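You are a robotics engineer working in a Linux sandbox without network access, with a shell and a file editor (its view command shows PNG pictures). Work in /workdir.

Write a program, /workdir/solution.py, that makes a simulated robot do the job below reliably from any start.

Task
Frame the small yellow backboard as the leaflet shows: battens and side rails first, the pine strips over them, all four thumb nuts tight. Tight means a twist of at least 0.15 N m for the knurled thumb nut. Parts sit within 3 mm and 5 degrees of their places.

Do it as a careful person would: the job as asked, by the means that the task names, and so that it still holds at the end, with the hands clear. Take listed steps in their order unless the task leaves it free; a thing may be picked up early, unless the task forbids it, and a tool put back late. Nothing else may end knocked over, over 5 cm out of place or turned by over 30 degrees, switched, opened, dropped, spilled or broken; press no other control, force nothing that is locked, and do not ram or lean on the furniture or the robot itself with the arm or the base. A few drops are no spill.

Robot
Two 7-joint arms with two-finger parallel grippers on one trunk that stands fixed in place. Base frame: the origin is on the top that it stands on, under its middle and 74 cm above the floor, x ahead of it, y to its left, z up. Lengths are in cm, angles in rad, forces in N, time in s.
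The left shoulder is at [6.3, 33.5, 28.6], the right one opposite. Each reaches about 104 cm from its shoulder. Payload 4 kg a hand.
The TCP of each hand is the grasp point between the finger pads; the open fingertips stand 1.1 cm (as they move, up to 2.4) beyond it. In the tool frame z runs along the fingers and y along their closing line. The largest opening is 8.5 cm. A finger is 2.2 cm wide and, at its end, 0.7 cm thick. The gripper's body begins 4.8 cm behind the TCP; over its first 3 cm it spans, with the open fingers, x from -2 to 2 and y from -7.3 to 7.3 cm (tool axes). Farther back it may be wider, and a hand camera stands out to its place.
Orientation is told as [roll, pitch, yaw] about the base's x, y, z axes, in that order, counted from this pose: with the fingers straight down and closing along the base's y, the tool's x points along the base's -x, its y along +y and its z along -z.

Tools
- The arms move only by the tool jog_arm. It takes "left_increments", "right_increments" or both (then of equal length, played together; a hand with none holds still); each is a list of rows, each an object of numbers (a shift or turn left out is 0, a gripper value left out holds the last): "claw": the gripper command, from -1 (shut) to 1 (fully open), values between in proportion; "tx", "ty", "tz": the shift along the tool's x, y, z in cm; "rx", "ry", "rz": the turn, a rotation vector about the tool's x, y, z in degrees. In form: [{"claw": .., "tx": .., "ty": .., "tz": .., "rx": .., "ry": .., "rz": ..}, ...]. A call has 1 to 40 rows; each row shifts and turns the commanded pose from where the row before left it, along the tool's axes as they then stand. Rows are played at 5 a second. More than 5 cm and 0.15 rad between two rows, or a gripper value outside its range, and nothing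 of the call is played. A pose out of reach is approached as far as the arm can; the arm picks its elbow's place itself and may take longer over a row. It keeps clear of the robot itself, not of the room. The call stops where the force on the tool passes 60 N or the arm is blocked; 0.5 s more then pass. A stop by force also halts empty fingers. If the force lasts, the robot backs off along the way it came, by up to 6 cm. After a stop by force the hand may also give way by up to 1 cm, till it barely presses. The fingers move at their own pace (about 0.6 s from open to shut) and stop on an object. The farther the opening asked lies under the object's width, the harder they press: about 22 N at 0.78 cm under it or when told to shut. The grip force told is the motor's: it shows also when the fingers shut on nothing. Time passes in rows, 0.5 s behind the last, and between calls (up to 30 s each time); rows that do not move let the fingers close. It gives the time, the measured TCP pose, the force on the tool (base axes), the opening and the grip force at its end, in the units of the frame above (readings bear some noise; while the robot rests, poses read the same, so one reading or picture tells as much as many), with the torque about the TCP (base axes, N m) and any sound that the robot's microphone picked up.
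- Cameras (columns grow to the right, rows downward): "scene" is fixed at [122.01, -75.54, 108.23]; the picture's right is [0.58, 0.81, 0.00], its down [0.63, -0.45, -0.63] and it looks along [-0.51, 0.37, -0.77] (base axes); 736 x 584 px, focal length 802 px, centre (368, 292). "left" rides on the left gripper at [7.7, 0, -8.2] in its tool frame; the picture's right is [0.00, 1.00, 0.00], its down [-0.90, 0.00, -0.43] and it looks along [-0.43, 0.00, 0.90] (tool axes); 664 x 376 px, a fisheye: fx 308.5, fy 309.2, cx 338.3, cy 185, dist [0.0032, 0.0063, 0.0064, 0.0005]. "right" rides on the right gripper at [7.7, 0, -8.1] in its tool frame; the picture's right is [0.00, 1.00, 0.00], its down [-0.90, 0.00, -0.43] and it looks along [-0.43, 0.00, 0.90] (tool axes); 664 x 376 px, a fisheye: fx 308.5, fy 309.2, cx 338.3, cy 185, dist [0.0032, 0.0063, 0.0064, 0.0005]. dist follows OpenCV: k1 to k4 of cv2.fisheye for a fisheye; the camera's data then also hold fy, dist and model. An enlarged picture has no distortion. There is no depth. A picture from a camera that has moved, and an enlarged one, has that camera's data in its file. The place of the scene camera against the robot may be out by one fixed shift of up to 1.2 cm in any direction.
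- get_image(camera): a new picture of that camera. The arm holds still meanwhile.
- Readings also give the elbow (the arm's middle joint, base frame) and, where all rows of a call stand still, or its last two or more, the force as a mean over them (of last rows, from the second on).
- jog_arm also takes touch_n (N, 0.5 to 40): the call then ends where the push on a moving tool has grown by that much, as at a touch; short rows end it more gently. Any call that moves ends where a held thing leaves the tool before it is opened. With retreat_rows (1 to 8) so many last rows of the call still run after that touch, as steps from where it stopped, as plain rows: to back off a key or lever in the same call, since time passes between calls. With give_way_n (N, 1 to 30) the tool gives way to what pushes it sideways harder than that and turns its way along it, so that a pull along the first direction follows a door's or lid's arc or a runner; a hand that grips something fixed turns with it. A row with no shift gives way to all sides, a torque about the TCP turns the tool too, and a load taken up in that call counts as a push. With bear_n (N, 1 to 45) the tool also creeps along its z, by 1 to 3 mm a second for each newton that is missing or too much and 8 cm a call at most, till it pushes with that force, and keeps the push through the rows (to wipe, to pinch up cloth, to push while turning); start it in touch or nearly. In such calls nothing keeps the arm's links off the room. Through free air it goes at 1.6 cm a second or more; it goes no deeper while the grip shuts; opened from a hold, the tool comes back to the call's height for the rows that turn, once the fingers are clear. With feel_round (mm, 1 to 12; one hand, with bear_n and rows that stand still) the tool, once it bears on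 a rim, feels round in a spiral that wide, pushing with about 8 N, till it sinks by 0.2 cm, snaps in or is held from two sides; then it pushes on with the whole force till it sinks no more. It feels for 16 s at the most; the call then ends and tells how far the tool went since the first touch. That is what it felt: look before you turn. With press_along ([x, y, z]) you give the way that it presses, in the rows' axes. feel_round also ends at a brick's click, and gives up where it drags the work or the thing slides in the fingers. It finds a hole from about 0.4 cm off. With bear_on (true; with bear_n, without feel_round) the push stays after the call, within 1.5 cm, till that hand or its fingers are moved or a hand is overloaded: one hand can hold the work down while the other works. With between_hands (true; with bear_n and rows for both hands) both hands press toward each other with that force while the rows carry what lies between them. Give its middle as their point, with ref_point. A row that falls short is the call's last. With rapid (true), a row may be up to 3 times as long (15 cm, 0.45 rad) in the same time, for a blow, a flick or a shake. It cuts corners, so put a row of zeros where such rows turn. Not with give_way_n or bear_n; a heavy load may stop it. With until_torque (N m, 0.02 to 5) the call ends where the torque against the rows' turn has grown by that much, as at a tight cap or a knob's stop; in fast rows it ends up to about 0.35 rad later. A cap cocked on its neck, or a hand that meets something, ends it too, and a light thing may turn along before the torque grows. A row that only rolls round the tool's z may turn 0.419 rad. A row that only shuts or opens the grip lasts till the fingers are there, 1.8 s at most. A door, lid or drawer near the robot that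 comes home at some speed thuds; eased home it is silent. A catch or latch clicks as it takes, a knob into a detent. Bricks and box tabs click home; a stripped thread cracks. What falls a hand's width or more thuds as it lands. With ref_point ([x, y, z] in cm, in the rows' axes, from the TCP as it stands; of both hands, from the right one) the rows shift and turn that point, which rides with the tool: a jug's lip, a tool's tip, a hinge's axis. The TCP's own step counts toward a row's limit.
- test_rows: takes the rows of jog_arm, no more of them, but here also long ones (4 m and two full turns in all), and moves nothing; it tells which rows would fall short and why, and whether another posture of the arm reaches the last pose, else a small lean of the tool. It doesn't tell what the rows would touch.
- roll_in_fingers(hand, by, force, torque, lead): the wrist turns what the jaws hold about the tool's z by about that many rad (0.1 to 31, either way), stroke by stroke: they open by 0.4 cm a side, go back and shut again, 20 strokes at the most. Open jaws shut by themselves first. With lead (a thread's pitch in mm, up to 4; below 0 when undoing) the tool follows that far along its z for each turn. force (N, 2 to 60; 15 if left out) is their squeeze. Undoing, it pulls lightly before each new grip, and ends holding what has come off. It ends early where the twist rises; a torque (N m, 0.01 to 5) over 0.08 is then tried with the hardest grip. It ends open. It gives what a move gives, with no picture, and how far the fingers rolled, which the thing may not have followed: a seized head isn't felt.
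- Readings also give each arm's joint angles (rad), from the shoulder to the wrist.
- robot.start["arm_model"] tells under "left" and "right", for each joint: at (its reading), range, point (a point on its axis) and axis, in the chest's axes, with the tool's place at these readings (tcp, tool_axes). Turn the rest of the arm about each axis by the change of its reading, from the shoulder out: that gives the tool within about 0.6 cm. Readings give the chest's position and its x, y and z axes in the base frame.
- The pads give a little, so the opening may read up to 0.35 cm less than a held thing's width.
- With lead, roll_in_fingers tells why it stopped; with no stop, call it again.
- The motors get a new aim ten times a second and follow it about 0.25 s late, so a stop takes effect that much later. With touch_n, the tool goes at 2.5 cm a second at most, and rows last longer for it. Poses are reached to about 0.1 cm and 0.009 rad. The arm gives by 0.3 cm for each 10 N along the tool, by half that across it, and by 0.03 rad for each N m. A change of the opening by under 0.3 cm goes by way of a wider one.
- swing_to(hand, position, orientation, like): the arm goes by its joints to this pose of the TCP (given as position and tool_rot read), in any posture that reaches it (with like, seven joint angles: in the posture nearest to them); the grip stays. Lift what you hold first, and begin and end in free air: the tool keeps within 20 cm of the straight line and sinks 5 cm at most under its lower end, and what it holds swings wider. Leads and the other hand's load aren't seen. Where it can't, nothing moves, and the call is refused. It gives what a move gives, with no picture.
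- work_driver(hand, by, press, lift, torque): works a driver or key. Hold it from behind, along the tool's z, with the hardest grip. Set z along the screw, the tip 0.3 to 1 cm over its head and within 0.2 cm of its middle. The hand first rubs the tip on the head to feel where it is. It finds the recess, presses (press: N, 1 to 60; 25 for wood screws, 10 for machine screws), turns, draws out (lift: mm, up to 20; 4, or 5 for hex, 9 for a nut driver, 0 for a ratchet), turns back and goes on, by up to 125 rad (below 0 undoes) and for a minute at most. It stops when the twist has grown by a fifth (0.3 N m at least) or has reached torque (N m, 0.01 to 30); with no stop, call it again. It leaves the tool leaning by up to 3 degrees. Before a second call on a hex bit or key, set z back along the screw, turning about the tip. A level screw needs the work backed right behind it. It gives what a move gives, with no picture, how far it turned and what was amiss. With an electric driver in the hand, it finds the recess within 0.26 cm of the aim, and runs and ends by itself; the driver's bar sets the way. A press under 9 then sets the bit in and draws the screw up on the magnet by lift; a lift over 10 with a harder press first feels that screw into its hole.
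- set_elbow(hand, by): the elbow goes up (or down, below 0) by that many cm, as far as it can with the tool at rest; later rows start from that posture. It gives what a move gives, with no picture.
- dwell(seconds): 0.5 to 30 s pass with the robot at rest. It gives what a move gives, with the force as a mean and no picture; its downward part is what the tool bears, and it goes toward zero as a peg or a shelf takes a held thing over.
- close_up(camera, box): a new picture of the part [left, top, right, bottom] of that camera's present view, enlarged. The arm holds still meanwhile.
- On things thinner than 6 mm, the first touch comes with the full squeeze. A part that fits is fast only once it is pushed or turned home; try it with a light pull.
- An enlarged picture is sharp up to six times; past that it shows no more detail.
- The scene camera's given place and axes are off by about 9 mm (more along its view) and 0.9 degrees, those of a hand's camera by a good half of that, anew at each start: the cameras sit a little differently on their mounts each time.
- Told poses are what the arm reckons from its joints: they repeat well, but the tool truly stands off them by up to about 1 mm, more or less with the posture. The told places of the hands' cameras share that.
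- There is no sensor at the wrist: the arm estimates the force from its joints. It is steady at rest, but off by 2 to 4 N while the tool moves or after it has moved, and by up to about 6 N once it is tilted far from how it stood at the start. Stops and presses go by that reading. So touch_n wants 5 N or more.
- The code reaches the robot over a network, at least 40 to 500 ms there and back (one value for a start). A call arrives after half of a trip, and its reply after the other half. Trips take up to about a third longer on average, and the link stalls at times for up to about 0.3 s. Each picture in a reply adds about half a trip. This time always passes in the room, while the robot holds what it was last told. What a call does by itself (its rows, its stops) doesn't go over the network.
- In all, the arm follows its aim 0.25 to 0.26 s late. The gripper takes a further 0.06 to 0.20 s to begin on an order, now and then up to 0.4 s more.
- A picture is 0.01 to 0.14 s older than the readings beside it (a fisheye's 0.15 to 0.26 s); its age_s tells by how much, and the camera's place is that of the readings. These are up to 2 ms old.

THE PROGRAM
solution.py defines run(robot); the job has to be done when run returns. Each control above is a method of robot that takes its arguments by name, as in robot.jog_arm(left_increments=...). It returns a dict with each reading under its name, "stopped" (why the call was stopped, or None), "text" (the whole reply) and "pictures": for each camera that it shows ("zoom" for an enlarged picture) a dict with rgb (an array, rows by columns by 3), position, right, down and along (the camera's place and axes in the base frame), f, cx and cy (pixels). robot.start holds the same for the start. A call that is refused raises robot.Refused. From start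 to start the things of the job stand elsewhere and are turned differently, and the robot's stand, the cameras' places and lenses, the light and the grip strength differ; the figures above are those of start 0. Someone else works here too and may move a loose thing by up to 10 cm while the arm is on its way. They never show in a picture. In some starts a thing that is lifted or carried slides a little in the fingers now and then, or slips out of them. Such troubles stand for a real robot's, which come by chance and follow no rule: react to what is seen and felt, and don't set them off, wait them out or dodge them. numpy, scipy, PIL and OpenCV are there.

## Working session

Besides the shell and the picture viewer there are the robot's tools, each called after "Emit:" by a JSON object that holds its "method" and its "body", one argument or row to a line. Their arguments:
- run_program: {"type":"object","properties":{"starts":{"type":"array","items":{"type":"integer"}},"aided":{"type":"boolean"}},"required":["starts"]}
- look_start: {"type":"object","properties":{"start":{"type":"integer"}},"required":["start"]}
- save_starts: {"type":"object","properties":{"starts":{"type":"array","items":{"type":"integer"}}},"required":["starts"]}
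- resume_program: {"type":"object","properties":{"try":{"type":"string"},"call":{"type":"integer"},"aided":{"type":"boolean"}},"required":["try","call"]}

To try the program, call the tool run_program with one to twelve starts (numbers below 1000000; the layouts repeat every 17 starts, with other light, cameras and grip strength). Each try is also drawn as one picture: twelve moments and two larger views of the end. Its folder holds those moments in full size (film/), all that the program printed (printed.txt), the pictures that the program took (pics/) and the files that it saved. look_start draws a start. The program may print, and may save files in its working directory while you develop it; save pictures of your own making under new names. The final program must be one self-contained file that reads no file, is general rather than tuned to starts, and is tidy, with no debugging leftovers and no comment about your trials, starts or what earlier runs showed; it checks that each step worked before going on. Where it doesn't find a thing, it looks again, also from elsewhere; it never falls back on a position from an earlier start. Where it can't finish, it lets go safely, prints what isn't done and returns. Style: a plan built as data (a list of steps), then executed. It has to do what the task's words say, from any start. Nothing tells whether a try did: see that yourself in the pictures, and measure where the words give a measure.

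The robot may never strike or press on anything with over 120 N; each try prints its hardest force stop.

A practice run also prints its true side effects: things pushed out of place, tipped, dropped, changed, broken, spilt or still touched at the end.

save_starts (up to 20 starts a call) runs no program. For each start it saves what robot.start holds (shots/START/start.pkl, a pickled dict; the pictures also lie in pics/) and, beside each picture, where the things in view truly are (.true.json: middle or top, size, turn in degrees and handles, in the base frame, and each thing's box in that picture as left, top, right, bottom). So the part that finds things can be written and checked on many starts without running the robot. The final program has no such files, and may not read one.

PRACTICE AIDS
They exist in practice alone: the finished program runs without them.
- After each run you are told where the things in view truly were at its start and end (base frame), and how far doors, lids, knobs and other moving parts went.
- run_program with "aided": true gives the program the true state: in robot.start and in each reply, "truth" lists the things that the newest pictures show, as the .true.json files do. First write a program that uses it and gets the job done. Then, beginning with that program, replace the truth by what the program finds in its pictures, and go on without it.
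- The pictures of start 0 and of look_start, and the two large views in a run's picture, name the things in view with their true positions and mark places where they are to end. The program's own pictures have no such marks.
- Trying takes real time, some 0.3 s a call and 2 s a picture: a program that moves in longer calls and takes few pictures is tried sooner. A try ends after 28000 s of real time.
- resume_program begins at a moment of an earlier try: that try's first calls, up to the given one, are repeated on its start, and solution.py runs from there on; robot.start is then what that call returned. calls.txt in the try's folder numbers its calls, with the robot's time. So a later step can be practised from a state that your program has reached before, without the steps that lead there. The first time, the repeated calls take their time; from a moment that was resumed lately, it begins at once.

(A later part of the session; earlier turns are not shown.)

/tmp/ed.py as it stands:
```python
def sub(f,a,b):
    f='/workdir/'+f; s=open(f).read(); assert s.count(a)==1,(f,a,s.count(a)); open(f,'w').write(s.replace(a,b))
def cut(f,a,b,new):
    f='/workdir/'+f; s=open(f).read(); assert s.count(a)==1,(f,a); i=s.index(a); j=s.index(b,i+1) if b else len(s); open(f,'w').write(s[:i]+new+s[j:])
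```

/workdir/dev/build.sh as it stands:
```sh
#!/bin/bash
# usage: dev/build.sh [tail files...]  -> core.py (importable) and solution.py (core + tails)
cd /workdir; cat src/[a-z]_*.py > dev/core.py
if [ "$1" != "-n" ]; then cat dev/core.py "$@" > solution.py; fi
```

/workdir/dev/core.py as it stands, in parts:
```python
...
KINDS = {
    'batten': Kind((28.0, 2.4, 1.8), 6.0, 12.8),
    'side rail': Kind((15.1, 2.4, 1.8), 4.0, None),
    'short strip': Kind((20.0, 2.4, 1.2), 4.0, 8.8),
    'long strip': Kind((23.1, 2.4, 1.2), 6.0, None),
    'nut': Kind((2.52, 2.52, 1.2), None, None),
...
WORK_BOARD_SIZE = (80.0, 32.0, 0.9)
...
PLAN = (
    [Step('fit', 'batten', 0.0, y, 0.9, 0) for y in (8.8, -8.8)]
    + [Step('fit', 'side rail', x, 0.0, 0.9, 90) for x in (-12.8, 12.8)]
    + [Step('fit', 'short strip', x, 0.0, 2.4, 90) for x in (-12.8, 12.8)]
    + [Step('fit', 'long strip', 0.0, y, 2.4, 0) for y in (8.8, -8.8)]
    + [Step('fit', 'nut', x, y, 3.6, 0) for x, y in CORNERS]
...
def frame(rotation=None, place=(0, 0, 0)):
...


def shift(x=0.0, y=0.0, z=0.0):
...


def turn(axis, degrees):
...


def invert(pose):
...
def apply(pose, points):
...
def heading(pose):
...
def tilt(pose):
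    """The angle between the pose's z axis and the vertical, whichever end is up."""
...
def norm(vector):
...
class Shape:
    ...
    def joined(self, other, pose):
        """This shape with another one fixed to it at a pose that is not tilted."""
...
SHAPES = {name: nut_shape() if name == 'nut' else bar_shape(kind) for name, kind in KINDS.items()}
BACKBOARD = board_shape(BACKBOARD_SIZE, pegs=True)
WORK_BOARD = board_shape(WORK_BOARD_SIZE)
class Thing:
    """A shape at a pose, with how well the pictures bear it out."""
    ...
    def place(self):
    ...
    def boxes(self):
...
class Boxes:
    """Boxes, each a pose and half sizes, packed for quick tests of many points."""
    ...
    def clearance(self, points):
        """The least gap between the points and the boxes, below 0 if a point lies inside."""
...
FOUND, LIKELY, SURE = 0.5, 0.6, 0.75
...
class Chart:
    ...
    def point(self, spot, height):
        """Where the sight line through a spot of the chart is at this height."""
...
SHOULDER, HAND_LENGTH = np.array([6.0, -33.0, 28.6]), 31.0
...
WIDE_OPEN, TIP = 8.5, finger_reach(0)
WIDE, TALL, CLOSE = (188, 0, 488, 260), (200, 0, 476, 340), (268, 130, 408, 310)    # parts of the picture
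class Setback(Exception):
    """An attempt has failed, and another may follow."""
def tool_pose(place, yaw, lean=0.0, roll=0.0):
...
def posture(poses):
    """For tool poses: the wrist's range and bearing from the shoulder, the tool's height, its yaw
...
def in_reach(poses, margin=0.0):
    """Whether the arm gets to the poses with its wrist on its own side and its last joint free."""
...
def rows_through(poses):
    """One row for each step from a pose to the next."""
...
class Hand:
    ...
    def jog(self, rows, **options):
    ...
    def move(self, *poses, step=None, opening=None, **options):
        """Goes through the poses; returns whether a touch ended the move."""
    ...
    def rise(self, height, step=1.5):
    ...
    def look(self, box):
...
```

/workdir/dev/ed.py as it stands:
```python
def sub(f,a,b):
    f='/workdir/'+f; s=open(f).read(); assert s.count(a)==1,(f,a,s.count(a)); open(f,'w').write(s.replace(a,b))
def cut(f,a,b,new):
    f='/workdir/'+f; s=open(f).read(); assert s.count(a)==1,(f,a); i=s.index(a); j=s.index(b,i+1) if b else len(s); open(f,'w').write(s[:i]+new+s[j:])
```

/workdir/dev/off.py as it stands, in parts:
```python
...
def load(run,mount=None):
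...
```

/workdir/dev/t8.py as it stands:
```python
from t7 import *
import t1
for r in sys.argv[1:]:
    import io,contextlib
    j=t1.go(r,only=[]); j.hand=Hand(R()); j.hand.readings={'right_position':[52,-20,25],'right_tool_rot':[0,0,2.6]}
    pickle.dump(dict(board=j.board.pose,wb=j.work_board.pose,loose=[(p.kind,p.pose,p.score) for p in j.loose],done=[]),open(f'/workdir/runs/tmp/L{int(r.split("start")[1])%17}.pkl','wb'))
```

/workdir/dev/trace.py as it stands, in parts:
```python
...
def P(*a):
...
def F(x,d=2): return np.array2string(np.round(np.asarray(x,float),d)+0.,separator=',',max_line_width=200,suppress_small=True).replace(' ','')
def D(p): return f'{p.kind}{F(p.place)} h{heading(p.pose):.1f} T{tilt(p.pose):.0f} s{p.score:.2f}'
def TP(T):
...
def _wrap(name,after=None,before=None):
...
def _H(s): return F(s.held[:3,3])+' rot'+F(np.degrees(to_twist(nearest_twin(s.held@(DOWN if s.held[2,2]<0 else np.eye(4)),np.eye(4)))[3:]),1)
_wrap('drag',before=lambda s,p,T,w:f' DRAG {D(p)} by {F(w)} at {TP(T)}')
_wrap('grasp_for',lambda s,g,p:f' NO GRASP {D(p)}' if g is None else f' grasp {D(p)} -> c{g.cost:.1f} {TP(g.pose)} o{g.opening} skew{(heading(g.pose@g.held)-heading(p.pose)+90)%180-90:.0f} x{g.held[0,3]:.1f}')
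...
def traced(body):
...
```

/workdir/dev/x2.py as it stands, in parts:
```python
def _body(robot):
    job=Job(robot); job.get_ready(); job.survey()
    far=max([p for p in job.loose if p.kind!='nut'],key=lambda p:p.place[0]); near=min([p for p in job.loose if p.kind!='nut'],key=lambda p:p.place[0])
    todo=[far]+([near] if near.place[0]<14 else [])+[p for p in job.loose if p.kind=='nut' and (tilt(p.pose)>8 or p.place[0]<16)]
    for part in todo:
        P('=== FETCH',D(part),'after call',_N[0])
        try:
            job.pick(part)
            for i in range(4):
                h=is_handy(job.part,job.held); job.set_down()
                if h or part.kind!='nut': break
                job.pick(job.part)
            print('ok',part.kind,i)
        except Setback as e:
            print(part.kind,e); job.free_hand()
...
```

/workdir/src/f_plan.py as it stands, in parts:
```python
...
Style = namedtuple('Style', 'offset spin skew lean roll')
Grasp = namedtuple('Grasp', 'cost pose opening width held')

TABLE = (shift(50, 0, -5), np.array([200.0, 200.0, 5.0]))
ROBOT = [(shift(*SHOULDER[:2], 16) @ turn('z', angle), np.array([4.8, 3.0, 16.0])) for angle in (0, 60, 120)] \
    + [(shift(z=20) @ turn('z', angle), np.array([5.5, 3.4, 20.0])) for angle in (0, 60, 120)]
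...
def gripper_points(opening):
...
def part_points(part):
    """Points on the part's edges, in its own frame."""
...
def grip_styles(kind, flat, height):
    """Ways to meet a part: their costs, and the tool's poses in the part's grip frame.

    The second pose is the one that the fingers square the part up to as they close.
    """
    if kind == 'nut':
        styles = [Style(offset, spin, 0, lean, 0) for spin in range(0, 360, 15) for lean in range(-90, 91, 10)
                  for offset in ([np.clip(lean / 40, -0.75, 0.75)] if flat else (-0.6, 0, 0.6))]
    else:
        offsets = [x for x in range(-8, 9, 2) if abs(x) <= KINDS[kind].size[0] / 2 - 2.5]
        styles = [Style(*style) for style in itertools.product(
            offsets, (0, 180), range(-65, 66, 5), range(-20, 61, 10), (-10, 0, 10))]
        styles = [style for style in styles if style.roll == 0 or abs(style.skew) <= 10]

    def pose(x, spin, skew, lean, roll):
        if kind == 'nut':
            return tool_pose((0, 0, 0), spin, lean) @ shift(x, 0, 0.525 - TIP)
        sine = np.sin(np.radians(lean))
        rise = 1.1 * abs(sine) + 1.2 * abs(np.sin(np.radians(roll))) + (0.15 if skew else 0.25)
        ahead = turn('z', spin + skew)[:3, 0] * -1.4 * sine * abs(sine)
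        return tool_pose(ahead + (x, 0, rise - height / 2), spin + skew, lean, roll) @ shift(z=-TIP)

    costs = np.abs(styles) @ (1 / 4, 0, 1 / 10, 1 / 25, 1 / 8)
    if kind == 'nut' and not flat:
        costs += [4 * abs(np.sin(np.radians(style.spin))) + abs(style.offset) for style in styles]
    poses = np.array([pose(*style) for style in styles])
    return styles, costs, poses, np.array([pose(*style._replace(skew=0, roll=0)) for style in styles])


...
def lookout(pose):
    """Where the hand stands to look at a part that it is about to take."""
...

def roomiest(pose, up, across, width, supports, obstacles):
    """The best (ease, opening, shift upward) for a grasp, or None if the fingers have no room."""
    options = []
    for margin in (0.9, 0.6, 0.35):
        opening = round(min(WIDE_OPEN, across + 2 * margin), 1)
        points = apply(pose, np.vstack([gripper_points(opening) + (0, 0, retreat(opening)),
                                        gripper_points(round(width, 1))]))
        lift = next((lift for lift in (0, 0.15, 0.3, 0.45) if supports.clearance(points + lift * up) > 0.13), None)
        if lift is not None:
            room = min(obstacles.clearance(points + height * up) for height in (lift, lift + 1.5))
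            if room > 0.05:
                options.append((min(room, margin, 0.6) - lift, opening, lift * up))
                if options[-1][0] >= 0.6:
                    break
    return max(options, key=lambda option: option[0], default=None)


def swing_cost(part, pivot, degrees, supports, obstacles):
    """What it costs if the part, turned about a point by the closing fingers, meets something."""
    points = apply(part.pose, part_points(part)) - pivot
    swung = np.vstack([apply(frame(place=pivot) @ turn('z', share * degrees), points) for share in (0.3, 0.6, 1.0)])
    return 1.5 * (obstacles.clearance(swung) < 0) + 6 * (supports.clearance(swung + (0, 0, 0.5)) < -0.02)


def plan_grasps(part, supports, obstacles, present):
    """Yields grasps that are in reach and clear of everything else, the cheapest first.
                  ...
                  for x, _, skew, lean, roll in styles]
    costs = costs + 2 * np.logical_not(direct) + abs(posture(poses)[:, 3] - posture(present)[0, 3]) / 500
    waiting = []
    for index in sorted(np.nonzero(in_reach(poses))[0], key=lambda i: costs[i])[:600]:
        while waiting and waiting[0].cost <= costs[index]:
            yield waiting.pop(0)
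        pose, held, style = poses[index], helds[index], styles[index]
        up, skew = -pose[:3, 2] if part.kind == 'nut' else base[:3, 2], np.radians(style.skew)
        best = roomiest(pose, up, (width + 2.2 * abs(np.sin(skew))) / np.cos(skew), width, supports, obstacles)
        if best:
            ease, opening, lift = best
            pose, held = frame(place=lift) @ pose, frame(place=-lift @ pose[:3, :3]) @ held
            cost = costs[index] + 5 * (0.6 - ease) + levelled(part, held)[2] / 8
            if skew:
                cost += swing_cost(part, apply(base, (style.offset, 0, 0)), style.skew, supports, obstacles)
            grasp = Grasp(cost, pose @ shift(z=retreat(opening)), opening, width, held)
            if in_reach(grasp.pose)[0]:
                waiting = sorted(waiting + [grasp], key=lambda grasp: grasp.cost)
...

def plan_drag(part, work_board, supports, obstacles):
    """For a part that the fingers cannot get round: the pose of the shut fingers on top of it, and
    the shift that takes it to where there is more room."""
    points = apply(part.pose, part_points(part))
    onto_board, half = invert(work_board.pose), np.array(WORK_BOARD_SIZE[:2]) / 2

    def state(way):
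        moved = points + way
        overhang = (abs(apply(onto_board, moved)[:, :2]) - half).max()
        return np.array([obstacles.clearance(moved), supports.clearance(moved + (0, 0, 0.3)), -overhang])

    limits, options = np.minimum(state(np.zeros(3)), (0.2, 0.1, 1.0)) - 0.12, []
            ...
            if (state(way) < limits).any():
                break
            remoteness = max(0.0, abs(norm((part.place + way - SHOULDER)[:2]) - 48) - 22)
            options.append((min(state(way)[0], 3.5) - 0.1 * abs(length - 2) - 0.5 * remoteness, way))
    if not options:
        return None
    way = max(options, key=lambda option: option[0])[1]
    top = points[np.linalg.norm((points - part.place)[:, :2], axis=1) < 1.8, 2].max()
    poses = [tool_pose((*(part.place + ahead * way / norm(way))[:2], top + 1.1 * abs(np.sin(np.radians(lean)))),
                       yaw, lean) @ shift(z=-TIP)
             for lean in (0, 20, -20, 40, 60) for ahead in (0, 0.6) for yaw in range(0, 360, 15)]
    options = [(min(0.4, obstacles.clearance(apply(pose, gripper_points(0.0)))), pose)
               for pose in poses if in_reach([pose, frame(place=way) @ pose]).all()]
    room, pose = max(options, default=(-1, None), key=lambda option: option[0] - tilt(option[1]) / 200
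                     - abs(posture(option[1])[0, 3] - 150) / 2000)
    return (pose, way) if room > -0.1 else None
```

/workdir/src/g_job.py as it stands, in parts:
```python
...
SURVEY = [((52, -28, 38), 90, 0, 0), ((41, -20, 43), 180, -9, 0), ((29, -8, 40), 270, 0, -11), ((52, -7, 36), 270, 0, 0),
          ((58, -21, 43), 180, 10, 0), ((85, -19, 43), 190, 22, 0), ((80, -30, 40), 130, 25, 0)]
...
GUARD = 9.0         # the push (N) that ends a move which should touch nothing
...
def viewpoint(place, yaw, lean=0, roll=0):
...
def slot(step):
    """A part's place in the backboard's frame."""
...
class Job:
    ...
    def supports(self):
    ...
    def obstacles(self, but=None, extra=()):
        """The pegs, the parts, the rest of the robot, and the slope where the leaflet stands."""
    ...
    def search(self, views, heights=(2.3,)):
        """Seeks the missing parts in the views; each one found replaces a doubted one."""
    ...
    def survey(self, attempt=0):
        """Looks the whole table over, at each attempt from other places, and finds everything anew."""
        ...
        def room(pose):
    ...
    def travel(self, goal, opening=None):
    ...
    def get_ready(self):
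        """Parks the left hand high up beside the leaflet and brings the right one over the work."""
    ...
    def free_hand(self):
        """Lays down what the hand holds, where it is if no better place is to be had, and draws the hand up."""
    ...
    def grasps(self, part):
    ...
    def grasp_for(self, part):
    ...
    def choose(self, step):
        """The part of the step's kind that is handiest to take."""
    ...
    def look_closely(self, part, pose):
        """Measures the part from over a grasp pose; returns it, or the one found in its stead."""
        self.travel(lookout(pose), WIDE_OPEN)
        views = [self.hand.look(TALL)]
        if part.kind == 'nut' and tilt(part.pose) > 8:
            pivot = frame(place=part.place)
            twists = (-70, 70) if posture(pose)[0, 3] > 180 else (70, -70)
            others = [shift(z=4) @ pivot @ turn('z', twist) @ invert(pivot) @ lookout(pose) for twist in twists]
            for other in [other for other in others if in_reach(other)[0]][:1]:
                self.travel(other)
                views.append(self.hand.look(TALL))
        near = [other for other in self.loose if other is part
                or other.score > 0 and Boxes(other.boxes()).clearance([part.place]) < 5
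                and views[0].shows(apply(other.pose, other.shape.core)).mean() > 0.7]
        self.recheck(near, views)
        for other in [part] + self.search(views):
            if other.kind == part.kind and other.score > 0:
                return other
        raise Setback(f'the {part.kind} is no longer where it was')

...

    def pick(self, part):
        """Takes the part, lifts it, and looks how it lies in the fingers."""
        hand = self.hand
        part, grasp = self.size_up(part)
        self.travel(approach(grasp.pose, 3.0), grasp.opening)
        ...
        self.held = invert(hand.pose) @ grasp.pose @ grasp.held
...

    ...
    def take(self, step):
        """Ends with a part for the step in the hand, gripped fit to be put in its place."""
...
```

```bash
cd /workdir/dev; cat > e.py <<'E'
from ed import *
f='src/f_plan.py'
sub(f,"""Grasp = namedtuple('Grasp', 'cost pose opening width held')
""","""Grasp = namedtuple('Grasp', 'cost pose opening width held')
Shove = namedtuple('Shove', 'pose way on_top result')
AWKWARD = 7.8       # the cost from which a grasp is risky
""")
cut(f,"        offsets = [x for x in range(-8, 9, 2)","    def pose(x, spin","""        styles = [Style(*style) for style in itertools.product(
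            range(-8, 9, 2), (0, 180), range(-65, 66, 5), range(-20, 61, 10), range(-20, 21, 10))]
        styles = [style for style in styles if (style.roll == 0 or abs(style.skew) <= 10)
                  and abs(style.offset) + 2 / np.cos(np.radians(style.skew)) < KINDS[kind].size[0] / 2 - 1.1]

""")
sub(f,"""        rise = 1.1 * abs(sine) + 1.2 * abs(np.sin(np.radians(roll))) + (0.15 if skew else 0.25)
""","""        rise = 1.1 * abs(sine) + (0.2 if roll else 0) + (0.15 if skew else 0.25)
""")
sub(f,"""def roomiest(pose, up, across, width, supports, obstacles):
""","""def roomiest(pose, up, across, width, lifts, supports, obstacles):
""")
sub(f,"for lift in (0, 0.15, 0.3, 0.45) if supports","for lift in lifts if supports")
sub(f,"""        best = roomiest(pose, up, (width + 2.2 * abs(np.sin(skew))) / np.cos(skew), width, supports, obstacles)
""","""        across = (width + 2.2 * abs(np.sin(skew))) / np.cos(skew)
        best = roomiest(pose, up, across, width, np.arange(0, 0.55 - abs(style.roll) / 45, 0.15), supports, obstacles)
""")
sub(f,"""def swing_cost(part, pivot, degrees, supports, obstacles):
""",'''def swing(pivot, degrees):
    """A turn about the vertical through a point."""
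    return frame(place=pivot) @ turn('z', degrees) @ frame(place=-pivot)


def swing_cost(part, pivot, degrees, supports, obstacles):
''')
cut(f,'''    """What it costs if the part, turned''',"    return 1.5 *",'''    """What it costs if the part meets something as it is turned about a point where it lies."""
    swung = np.vstack([apply(swing(pivot, share * degrees) @ part.pose, part_points(part)) for share in (0.3, 0.6, 1)])
''')
sub(f,"""def plan_drag(part, work_board, supports, obstacles):
    \"\"\"For a part that the fingers cannot get round: the pose of the shut fingers on top of it, and
    the shift that takes it to where there is more room.\"\"\"
""",'''def shut_fingers(place, yaw, lean):
    """The tool's pose with the shut fingers' tips over a place, and their lowest edge at its height."""
    return tool_pose(np.add(place, (0, 0, 1.1 * abs(np.sin(np.radians(lean))))), yaw, lean) @ shift(z=-TIP)


def hook_pose(part, contact, way, supports, obstacles):
    """Where the shut fingers reach down behind a point of a far bar to pull it a way."""
    yaw = np.degrees(np.arctan2(*(SHOULDER - contact)[1::-1]))
    for lean, floor, gap in itertools.product((40, 50, 60), (0, WORK_BOARD_SIZE[2]), np.arange(1.8, 4.5, 0.3)):
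        pose = shut_fingers((*(contact - gap * way / norm(way))[:2], floor + 0.25), yaw, lean)
        points = apply(pose, gripper_points(0.0))
        if floor < contact[2] - 0.2 and in_reach(pose)[0] and Boxes(part.boxes()).clearance(points) > 0.3:
            swept = np.vstack([points + share * way for share in (0, 0.5, 1.1)])
            if min(supports.clearance(swept), obstacles.clearance(swept)) > 0.13:
                return pose
    return None


def plan_hook(part, cost, supports, obstacles, present):
    """For a far bar whose grasp has this cost: a pull on one of its ends that makes it easier to take."""
    half, options = KINDS[part.kind].size[0] / 2, []
    for end, degrees in itertools.product((-1, 1), range(-30, 31, 5)):
        contact, pivot = apply(part.pose, [(end * (half - 3), 0, 0), (-end * 0.7 * half, 0, 0)])
        way = apply(swing(pivot, degrees), contact) - contact
        if way @ (SHOULDER - contact) > 0 and swing_cost(part, pivot, 1.1 * degrees, supports, obstacles) < 2:
            pose = hook_pose(part, contact, way, supports, obstacles)
            moved = Thing(part.kind, part.shape, swing(pivot, degrees) @ part.pose)
            grasp = pose is not None and next(plan_grasps(moved, supports, obstacles, present), None)
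            if grasp and grasp.cost < cost - 1:
                options.append((grasp.cost, Shove(pose, way * (1 + 0.6 / norm(way)), False, moved.pose)))
    return min(options, key=lambda option: option[0])[1] if options else None


def plan_drag(part, work_board, supports, obstacles):
    """For a part that the fingers cannot get round: a drag from on top, to where there is more room."""
''')
cut(f,"    poses = [tool_pose((*(part.place + ahead","             for lean in (0, 20","""    poses = [shut_fingers((*(part.place + ahead * way / norm(way))[:2], top - 0.5), yaw, lean)
""")
sub(f,"""    options = [(min(0.4, obstacles.clearance(apply(pose, gripper_points(0.0)))), pose)
""","""    options = [(min(0.4, obstacles.clearance(apply(pose, gripper_points(0.0)) + (0, 0, 0.5))), pose)
""")
sub(f,"    return (pose, way) if room > -0.1 else None\n","    return Shove(pose, way * (1 + 0.8 / norm(way)), True, frame(place=way) @ part.pose) if room > -0.1 else None\n")
g='src/g_job.py'
sub(g,'''        """Measures the part from over a grasp pose; returns it, or the one found in its stead."""''','''        """Measures the part from over a tool pose; returns it, or the one found in its stead, if any."""''')
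sub(g,"""            pivot = frame(place=part.place)
""","")
sub(g,"pivot @ turn('z', twist) @ invert(pivot) @ lookout(pose)","swing(part.place, twist) @ lookout(pose)")
cut(g,"        for other in [part] + self.search(views):","    def pick(self",'''        return next((other for other in [part] + self.search(views) if other.kind == part.kind and other.score), None)

    def look_around(self, part):
        """Seeks a part that is not where it was thought to be, from the nearest of the high viewpoints."""
        self.travel(viewpoint(*min(SURVEY, key=lambda entry: norm((entry[0] - part.place)[:2]))), WIDE_OPEN)
        for other in self.search([self.hand.look(WIDE)]):
            if other.kind == part.kind:
                return other
        raise Setback(f'the {part.kind} is no longer where it was')

    def shove_for(self, part, grasp):
        """A shove that makes the part easier to take, if it needs one and there is one."""
        cost, around = grasp.cost if grasp else np.inf, (self.supports(), self.obstacles(part))
        far_bar = part.kind != 'nut' and norm(part.place - SHOULDER) > 82
        hook = plan_hook(part, cost, *around, self.hand.pose) if far_bar and cost > AWKWARD else None
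        return hook if hook or grasp else plan_drag(part, self.work_board, *around)

    def shove(self, part, shove):
        """Draws the part along with the shut fingers, set on top of it or hooked behind it."""
        hand = self.hand
        self.travel(shift(z=2.5) @ shove.pose, 0.0)
        hand.move(shove.pose, step=0.4, touch_n=6.0)
        rows = rows_through([frame(place=share * shove.way) @ hand.pose
                             for share in np.linspace(0, 1, int(norm(shove.way) / 0.3) + 2)])
        if shove.on_top:
            hand.jog(rows, bear_n=6.0, press_along=(-hand.pose[2, :3]).tolist())
        else:
            hand.jog(rows, touch_n=GUARD)
        hand.rise(3.0)
        part.pose = shove.result

    def size_up(self, part):
        """Looks closely at the part, and first shoves it if need be; returns it and its grasp."""
        looked_from, shoves = None, 0
        for _ in range(14):
            grasp = self.grasp_for(part)
            shove = self.shove_for(part, grasp) if shoves < 3 else None
            if not (grasp or shove):
                break
            pose = (grasp or shove).pose
            if looked_from is None or norm(looked_from[:3, 3] - pose[:3, 3]) > 5:
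                found = self.look_closely(part, pose)
                looked_from, part = (pose, found) if found else (None, self.look_around(part))
            elif shove and part.score > LIKELY:
                self.shove(part, shove)
                looked_from, shoves = None, shoves + 1
            elif grasp:
                return part, grasp
            else:
                break
        raise Setback(f'there is no way to take the {part.kind}')

''')
sub('dev/trace.py',"_wrap('drag',before=lambda s,p,T,w:f' DRAG {D(p)} by {F(w)} at {TP(T)}')","_wrap('shove',before=lambda s,p,v:f' SHOVE top={v.on_top} {D(p)} by {F(v.way)} at {TP(v.pose)} expect {F(v.result[:3,3])} h{heading(v.result):.0f}')")
open('/workdir/dev/x2.py','w').write('''def _body(robot):
    job=Job(robot); job.get_ready(); job.survey()
    far=max([p for p in job.loose if p.kind!='nut'],key=lambda p:p.place[0]); near=min([p for p in job.loose if p.kind!='nut'],key=lambda p:p.place[0])
    for part in [far]+([near] if near.place[0]<12 else []):
        P('=== FETCH',D(part),'after call',_N[0])
        try:
            job.pick(part); print('ok')
        except Setback as e: print(part.kind,e)
        job.free_hand()
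run=traced(_body)
''')
open('/workdir/dev/t9.py','w').write('''from t7 import *
def job_L(n):
    d=pickle.load(open(f'/workdir/runs/tmp/L{n}.pkl','rb')); j=Job(R())
    j.board=Thing('backboard',BACKBOARD,d['board'],1); j.work_board=Thing('work board',WORK_BOARD,d['wb'],1)
    j.loose=[Thing(k,SHAPES[k],p,s) for k,p,s in d['loose']]; j.hand.readings={'right_position':[52,-20,25],'right_tool_rot':[0,0,2.6]}; return j
def G(p,g):
    if g is None: return 'none'
    q=posture(g.pose)[0]; sk=(heading(g.pose@g.held)-heading(p.pose)+90)%180-90; off=apply(invert(g.held),(0,0,TIP-.5))[0]
    return f'c{g.cost:.1f} off{off:.0f} y{(q[3]+q[1])%360:.0f} l{q[4]:.0f} r{q[5]:.0f} sk{sk:.0f} o{g.opening}'
if __name__=='__main__':
  for n in [int(a) for a in sys.argv[1:]] or [0,1,2,3,4,5,6,7,9,11,12,13,14,15]:
    j=job_L(n); o=f'L{n}'; t0=time.time()
    for st in PLAN[:12]:
        p=j.choose(st); g=next(j.grasps(p),None)
        if g is None or g.cost>4.5:
            o+=f' | {p.kind[:2]}({p.place[0]:.0f} h{heading(p.pose)%180:.0f} T{tilt(p.pose):.0f}) '+G(p,g)
            for k in range(3):
                v=j.shove_for(p,g)
                if not v: break
                p.pose=v.result; g=next(j.grasps(p),None); o+=f' ~{"DRAG" if v.on_top else "hook"}{norm(v.way):.1f} l{posture(v.pose)[0,4]:.0f}>({p.place[0]:.0f} h{heading(p.pose)%180:.0f}) '+G(p,g)
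        j.loose.remove(p); j.board.shape=j.board.shape.joined(p.shape,slot(st))
    print(o,'%.0fs'%(time.time()-t0),flush=True)
''')
E
python e.py; ./build.sh -n; timeout 570 python t9.py
```

```text
L0 | lo(91 h109 T0) c6.7 off-1 y119 l60 r-10 sk19 o4.0 3s
L1 | lo(87 h90 T0) c6.9 off0 y260 l40 r10 sk-16 o4.0 1s
L2 | lo(10 h91 T90) c9.0 off0 y266 l-20 r-0 sk-5 o3.2 | lo(92 h106 T11) c9.4 off-1 y161 l50 r6 sk50 o8.2 ~hook9.2 l40>(89 h136) c5.3 off-0 y147 l46 r5 sk8 o4.2 3s
L3 | lo(88 h101 T0) c7.8 off0 y241 l40 r0 sk-40 o6.8 ~hook9.2 l40>(84 h71) c3.8 off0 y251 l40 r0 sk0 o4.2 1s
L4 | lo(97 h147 T3) c5.7 off-1 y149 l57 r-8 sk9 o4.2 0s
L5 | lo(11 h93 T14) c5.1 off0 y259 l-14 r3 sk-13 o4.6 | lo(91 h89 T0) c7.2 off0 y239 l50 r0 sk-30 o5.8 1s
L6 | lo(99 h100 T0) c12.1 off-3 y215 l60 r0 sk-65 o8.5 1s
L7 | lo(9 h85 T0) c4.5 off0 y265 l-10 r-10 sk-2 o4.2 | lo(93 h75 T10) c7.1 off1 y240 l56 r2 sk-17 o4.2 1s
L9 | lo(93 h51 T4) c5.1 off-1 y226 l57 r-6 sk0 o4.2 1s
L11 | sh(86 h93 T0) c5.9 off-0 y83 l-20 r-10 sk-13 o4.0 | lo(90 h92 T6) c7.6 off0 y246 l43 r6 sk-30 o5.8 | nu(13 h88 T45) c5.8 off0 y4 l16 r-11 sk0 o4.3 1s
L12 | lo(90 h76 T6) c5.3 off0 y253 l50 r9 sk-10 o4.0 0s
L13 | ba(70 h178 T0) c4.5 off-0 y178 l-10 r-10 sk-2 o4.2 | lo(87 h90 T0) c6.3 off0 y245 l40 r0 sk-25 o5.5 1s
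L14 | lo(89 h90 T0) c7.6 off0 y240 l40 r0 sk-30 o5.8 1s
L15 | sh(96 h111 T7) c11.4 off-1 y169 l53 r4 sk55 o8.5 ~hook6.7 l50>(93 h136) c8.4 off-7 y147 l57 r-7 sk17 o4.2 | lo(88 h97 T2) c7.2 off0 y250 l50 r3 sk-30 o5.8 1s
```

```bash
cd /workdir/dev; cat > q.py <<'E'
from t9 import *
j=job_L(6); p=max(j.loose,key=lambda p:p.place[0]); j.loose=[p]; S,O=j.supports(),j.obstacles(p); half=11.55
for end, degrees in itertools.product((-1, 1), range(-30, 31, 5)):
    contact, pivot = apply(p.pose, [(end * (half - 3), 0, 0), (-end * 0.7 * half, 0, 0)])
    way = apply(swing(pivot, degrees), contact) - contact
    if way @ (SHOULDER - contact) > 0:
        m=Thing(p.kind,p.shape,swing(pivot,degrees)@p.pose)
        print(end,degrees,contact.round(1),swing_cost(p,pivot,1.1*degrees,S,O),hook_pose(p,contact,way,S,O) is not None,[G(m,g) for g in itertools.islice(plan_grasps(m,S,O,j.hand.pose),2)])
E
python q.py
```

```text
-1 -30 [100.1 -22.7   0.6] 6.0 True ['c13.9 off5 y240 l60 r10 sk-19 o4.0', 'c13.9 off2 y225 l50 r0 sk-25 o5.5']
-1 -25 [100.1 -22.7   0.6] 6.0 True ['c13.6 off3 y230 l60 r0 sk-25 o5.5', 'c13.7 off2 y225 l50 r0 sk-30 o5.2']
-1 -20 [100.1 -22.7   0.6] 6.0 True ['c14.1 off1 y225 l60 r0 sk-35 o6.3', 'c14.2 off0 y220 l50 r0 sk-40 o6.8']
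-1 -15 [100.1 -22.7   0.6] 0.0 True ['c14.6 off1 y225 l60 r0 sk-40 o6.8', 'c14.7 off0 y220 l50 r0 sk-45 o7.4']
-1 -10 [100.1 -22.7   0.6] 0.0 True ['c11.1 off-5 y220 l60 r0 sk-50 o8.2', 'c15.6 off1 y220 l60 r0 sk-50 o8.2']
-1 -5 [100.1 -22.7   0.6] 0.0 True ['c12.1 off-5 y215 l60 r0 sk-60 o8.5', 'c16.1 off1 y220 l60 r0 sk-55 o8.5']
1 5 [97.2 -5.9  0.6] 0.0 True ['c16.4 off-1 y165 l60 r0 sk60 o8.5', 'c16.5 off-0 y170 l50 r0 sk65 o8.5']
1 10 [97.2 -5.9  0.6] 6.0 True ['c15.4 off-1 y160 l60 r0 sk50 o8.2', 'c15.9 off1 y160 l60 r0 sk50 o8.2']
1 15 [97.2 -5.9  0.6] 6.0 True ['c14.9 off-1 y160 l60 r0 sk45 o7.4', 'c15.0 off-0 y165 l50 r0 sk50 o8.2']
1 20 [97.2 -5.9  0.6] 6.0 True ['c13.9 off-1 y155 l60 r0 sk35 o6.3', 'c14.0 off-0 y160 l50 r0 sk40 o6.8']
1 25 [97.2 -5.9  0.6] 6.0 False ['c13.4 off-1 y155 l60 r0 sk30 o5.8', 'c13.5 off-0 y160 l50 r0 sk35 o6.3']
1 30 [97.2 -5.9  0.6] 6.0 False ['c12.4 off-1 y150 l60 r0 sk20 o5.2', 'c12.5 off-0 y155 l50 r0 sk25 o5.5']
```

```bash
cd /workdir/dev; cat > e.py <<'E'
from ed import *
f='src/f_plan.py'
sub(f,"        if way @ (SHOULDER - contact) > 0 and swing_cost(","        if degrees and swing_cost(")
sub(f,"""        if floor < contact[2] - 0.2 and in_reach(pose)[0] and Boxes(part.boxes()).clearance(points) > 0.3:
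""","""        if (floor < contact[2] - 0.2 and in_reach([pose, frame(place=1.1 * way) @ pose]).all()
                and Boxes(part.boxes()).clearance(points) > 0.3):
""")
sub(f,"to pull it a way.","to move it a way.")
sub(f,"a pull on one of its ends that makes it easier to take","a shove at one of its ends that makes it easier to take")
sub('dev/q.py',"if way @ (SHOULDER - contact) > 0:","if way @ (SHOULDER - contact) < 0:")
E
python e.py; ./build.sh -n; python q.py; python t9.py 2 3 6 15
```

```text
-1 5 [100.1 -22.7   0.6] 0.0 True ['c16.9 off-1 y170 l60 r0 sk65 o8.5', 'c17.4 off1 y170 l60 r0 sk65 o8.5']
-1 10 [100.1 -22.7   0.6] 0.0 True ['c16.4 off-1 y170 l60 r0 sk60 o8.5', 'c16.9 off1 y170 l60 r0 sk60 o8.5']
-1 15 [100.1 -22.7   0.6] 0.0 True ['c11.9 off5 y175 l60 r0 sk60 o8.5', 'c16.4 off-1 y175 l60 r0 sk60 o8.5']
-1 20 [100.1 -22.7   0.6] 0.0 True ['c11.4 off5 y175 l60 r0 sk55 o8.5', 'c12.0 off5 y180 l60 r0 sk60 o8.5']
-1 25 [100.1 -22.7   0.6] 0.0 True ['c10.9 off5 y175 l60 r0 sk50 o8.2', 'c11.0 off3 y180 l60 r0 sk55 o8.5']
-1 30 [100.1 -22.7   0.6] 0.0 True ['c9.9 off3 y175 l60 r0 sk45 o7.4', 'c10.4 off5 y175 l60 r0 sk45 o7.4']
1 -30 [97.2 -5.9  0.6] 0.0 False ['c9.5 off-1 y205 l60 r0 sk-45 o7.4', 'c9.6 off-3 y210 l60 r0 sk-40 o6.8']
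1 -25 [97.2 -5.9  0.6] 0.0 True ['c10.0 off-1 y205 l60 r0 sk-50 o8.2', 'c10.1 off-3 y210 l60 r0 sk-45 o7.4']
1 -20 [97.2 -5.9  0.6] 0.0 True ['c10.6 off-3 y210 l60 r0 sk-50 o8.2', 'c11.0 off-3 y205 l60 r0 sk-55 o8.5']
1 -15 [97.2 -5.9  0.6] 0.0 True ['c11.1 off-3 y210 l60 r0 sk-55 o8.5', 'c11.5 off-3 y205 l60 r0 sk-60 o8.5']
1 -10 [97.2 -5.9  0.6] 0.0 True ['c11.6 off-3 y210 l60 r0 sk-60 o8.5', 'c12.0 off-3 y205 l60 r0 sk-65 o8.5']
1 -5 [97.2 -5.9  0.6] 0.0 True ['c11.6 off-3 y215 l60 r0 sk-60 o8.5', 'c12.1 off-3 y210 l60 r0 sk-65 o8.5']
L2 | lo(10 h91 T90) c9.0 off0 y266 l-20 r-0 sk-5 o3.2 | lo(92 h106 T11) c9.4 off-1 y161 l50 r6 sk50 o8.2 ~hook9.2 l40>(89 h136) c5.3 off-0 y147 l46 r5 sk8 o4.2 6s
L3 | lo(88 h101 T0) c7.8 off0 y241 l40 r0 sk-40 o6.8 ~hook9.2 l40>(84 h71) c3.8 off0 y251 l40 r0 sk0 o4.2 1s
L6 | lo(99 h100 T0) c12.1 off-3 y215 l60 r0 sk-65 o8.5 ~hook9.2 l60>(102 h130) c9.9 off3 y175 l60 r0 sk45 o7.4 1s
L15 | sh(96 h111 T7) c11.4 off-1 y169 l53 r4 sk55 o8.5 ~hook6.7 l50>(98 h136) c7.9 off-1 y156 l56 r-8 sk27 o4.6 ~hook7.8 l50>(97 h166) c4.4 off-1 y177 l57 r13 sk0 o4.2 | lo(88 h97 T2) c7.2 off0 y250 l50 r3 sk-30 o5.8 2s
```

```bash
cd /workdir/dev; cat > e.py <<'E'
from ed import *
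f='src/f_plan.py'
sub(f,"""            if grasp and grasp.cost < cost - 1:
                options.append((grasp.cost, Shove(pose, way * (1 + 0.6 / norm(way)), False, moved.pose)))
""","""            if grasp and grasp.cost < cost - 1.2:
                options.append((grasp.cost + norm(moved.place - SHOULDER) / 5,
                                Shove(pose, way * (1 + 0.6 / norm(way)), False, moved.pose)))
""")
E
python e.py; ./build.sh dev/trace.py dev/x2.py; python t9.py 2 6 15
```

```text
L2 | lo(10 h91 T90) c9.0 off0 y266 l-20 r-0 sk-5 o3.2 | lo(92 h106 T11) c9.4 off-1 y161 l50 r6 sk50 o8.2 ~hook9.2 l40>(89 h136) c5.3 off-0 y147 l46 r5 sk8 o4.2 5s
L6 | lo(99 h100 T0) c12.1 off-3 y215 l60 r0 sk-65 o8.5 ~hook7.8 l60>(102 h75) c10.0 off-1 y205 l60 r0 sk-50 o8.2 ~hook4.9 l60>(100 h60) c7.3 off-1 y230 l60 r10 sk-19 o4.0 1s
L15 | sh(96 h111 T7) c11.4 off-1 y169 l53 r4 sk55 o8.5 ~hook6.7 l50>(93 h136) c8.4 off-7 y147 l57 r-7 sk17 o4.2 ~hook7.8 l50>(95 h166) c4.4 off-1 y177 l57 r13 sk0 o4.2 | lo(88 h97 T2) c7.2 off0 y250 l50 r3 sk-30 o5.8 2s
```

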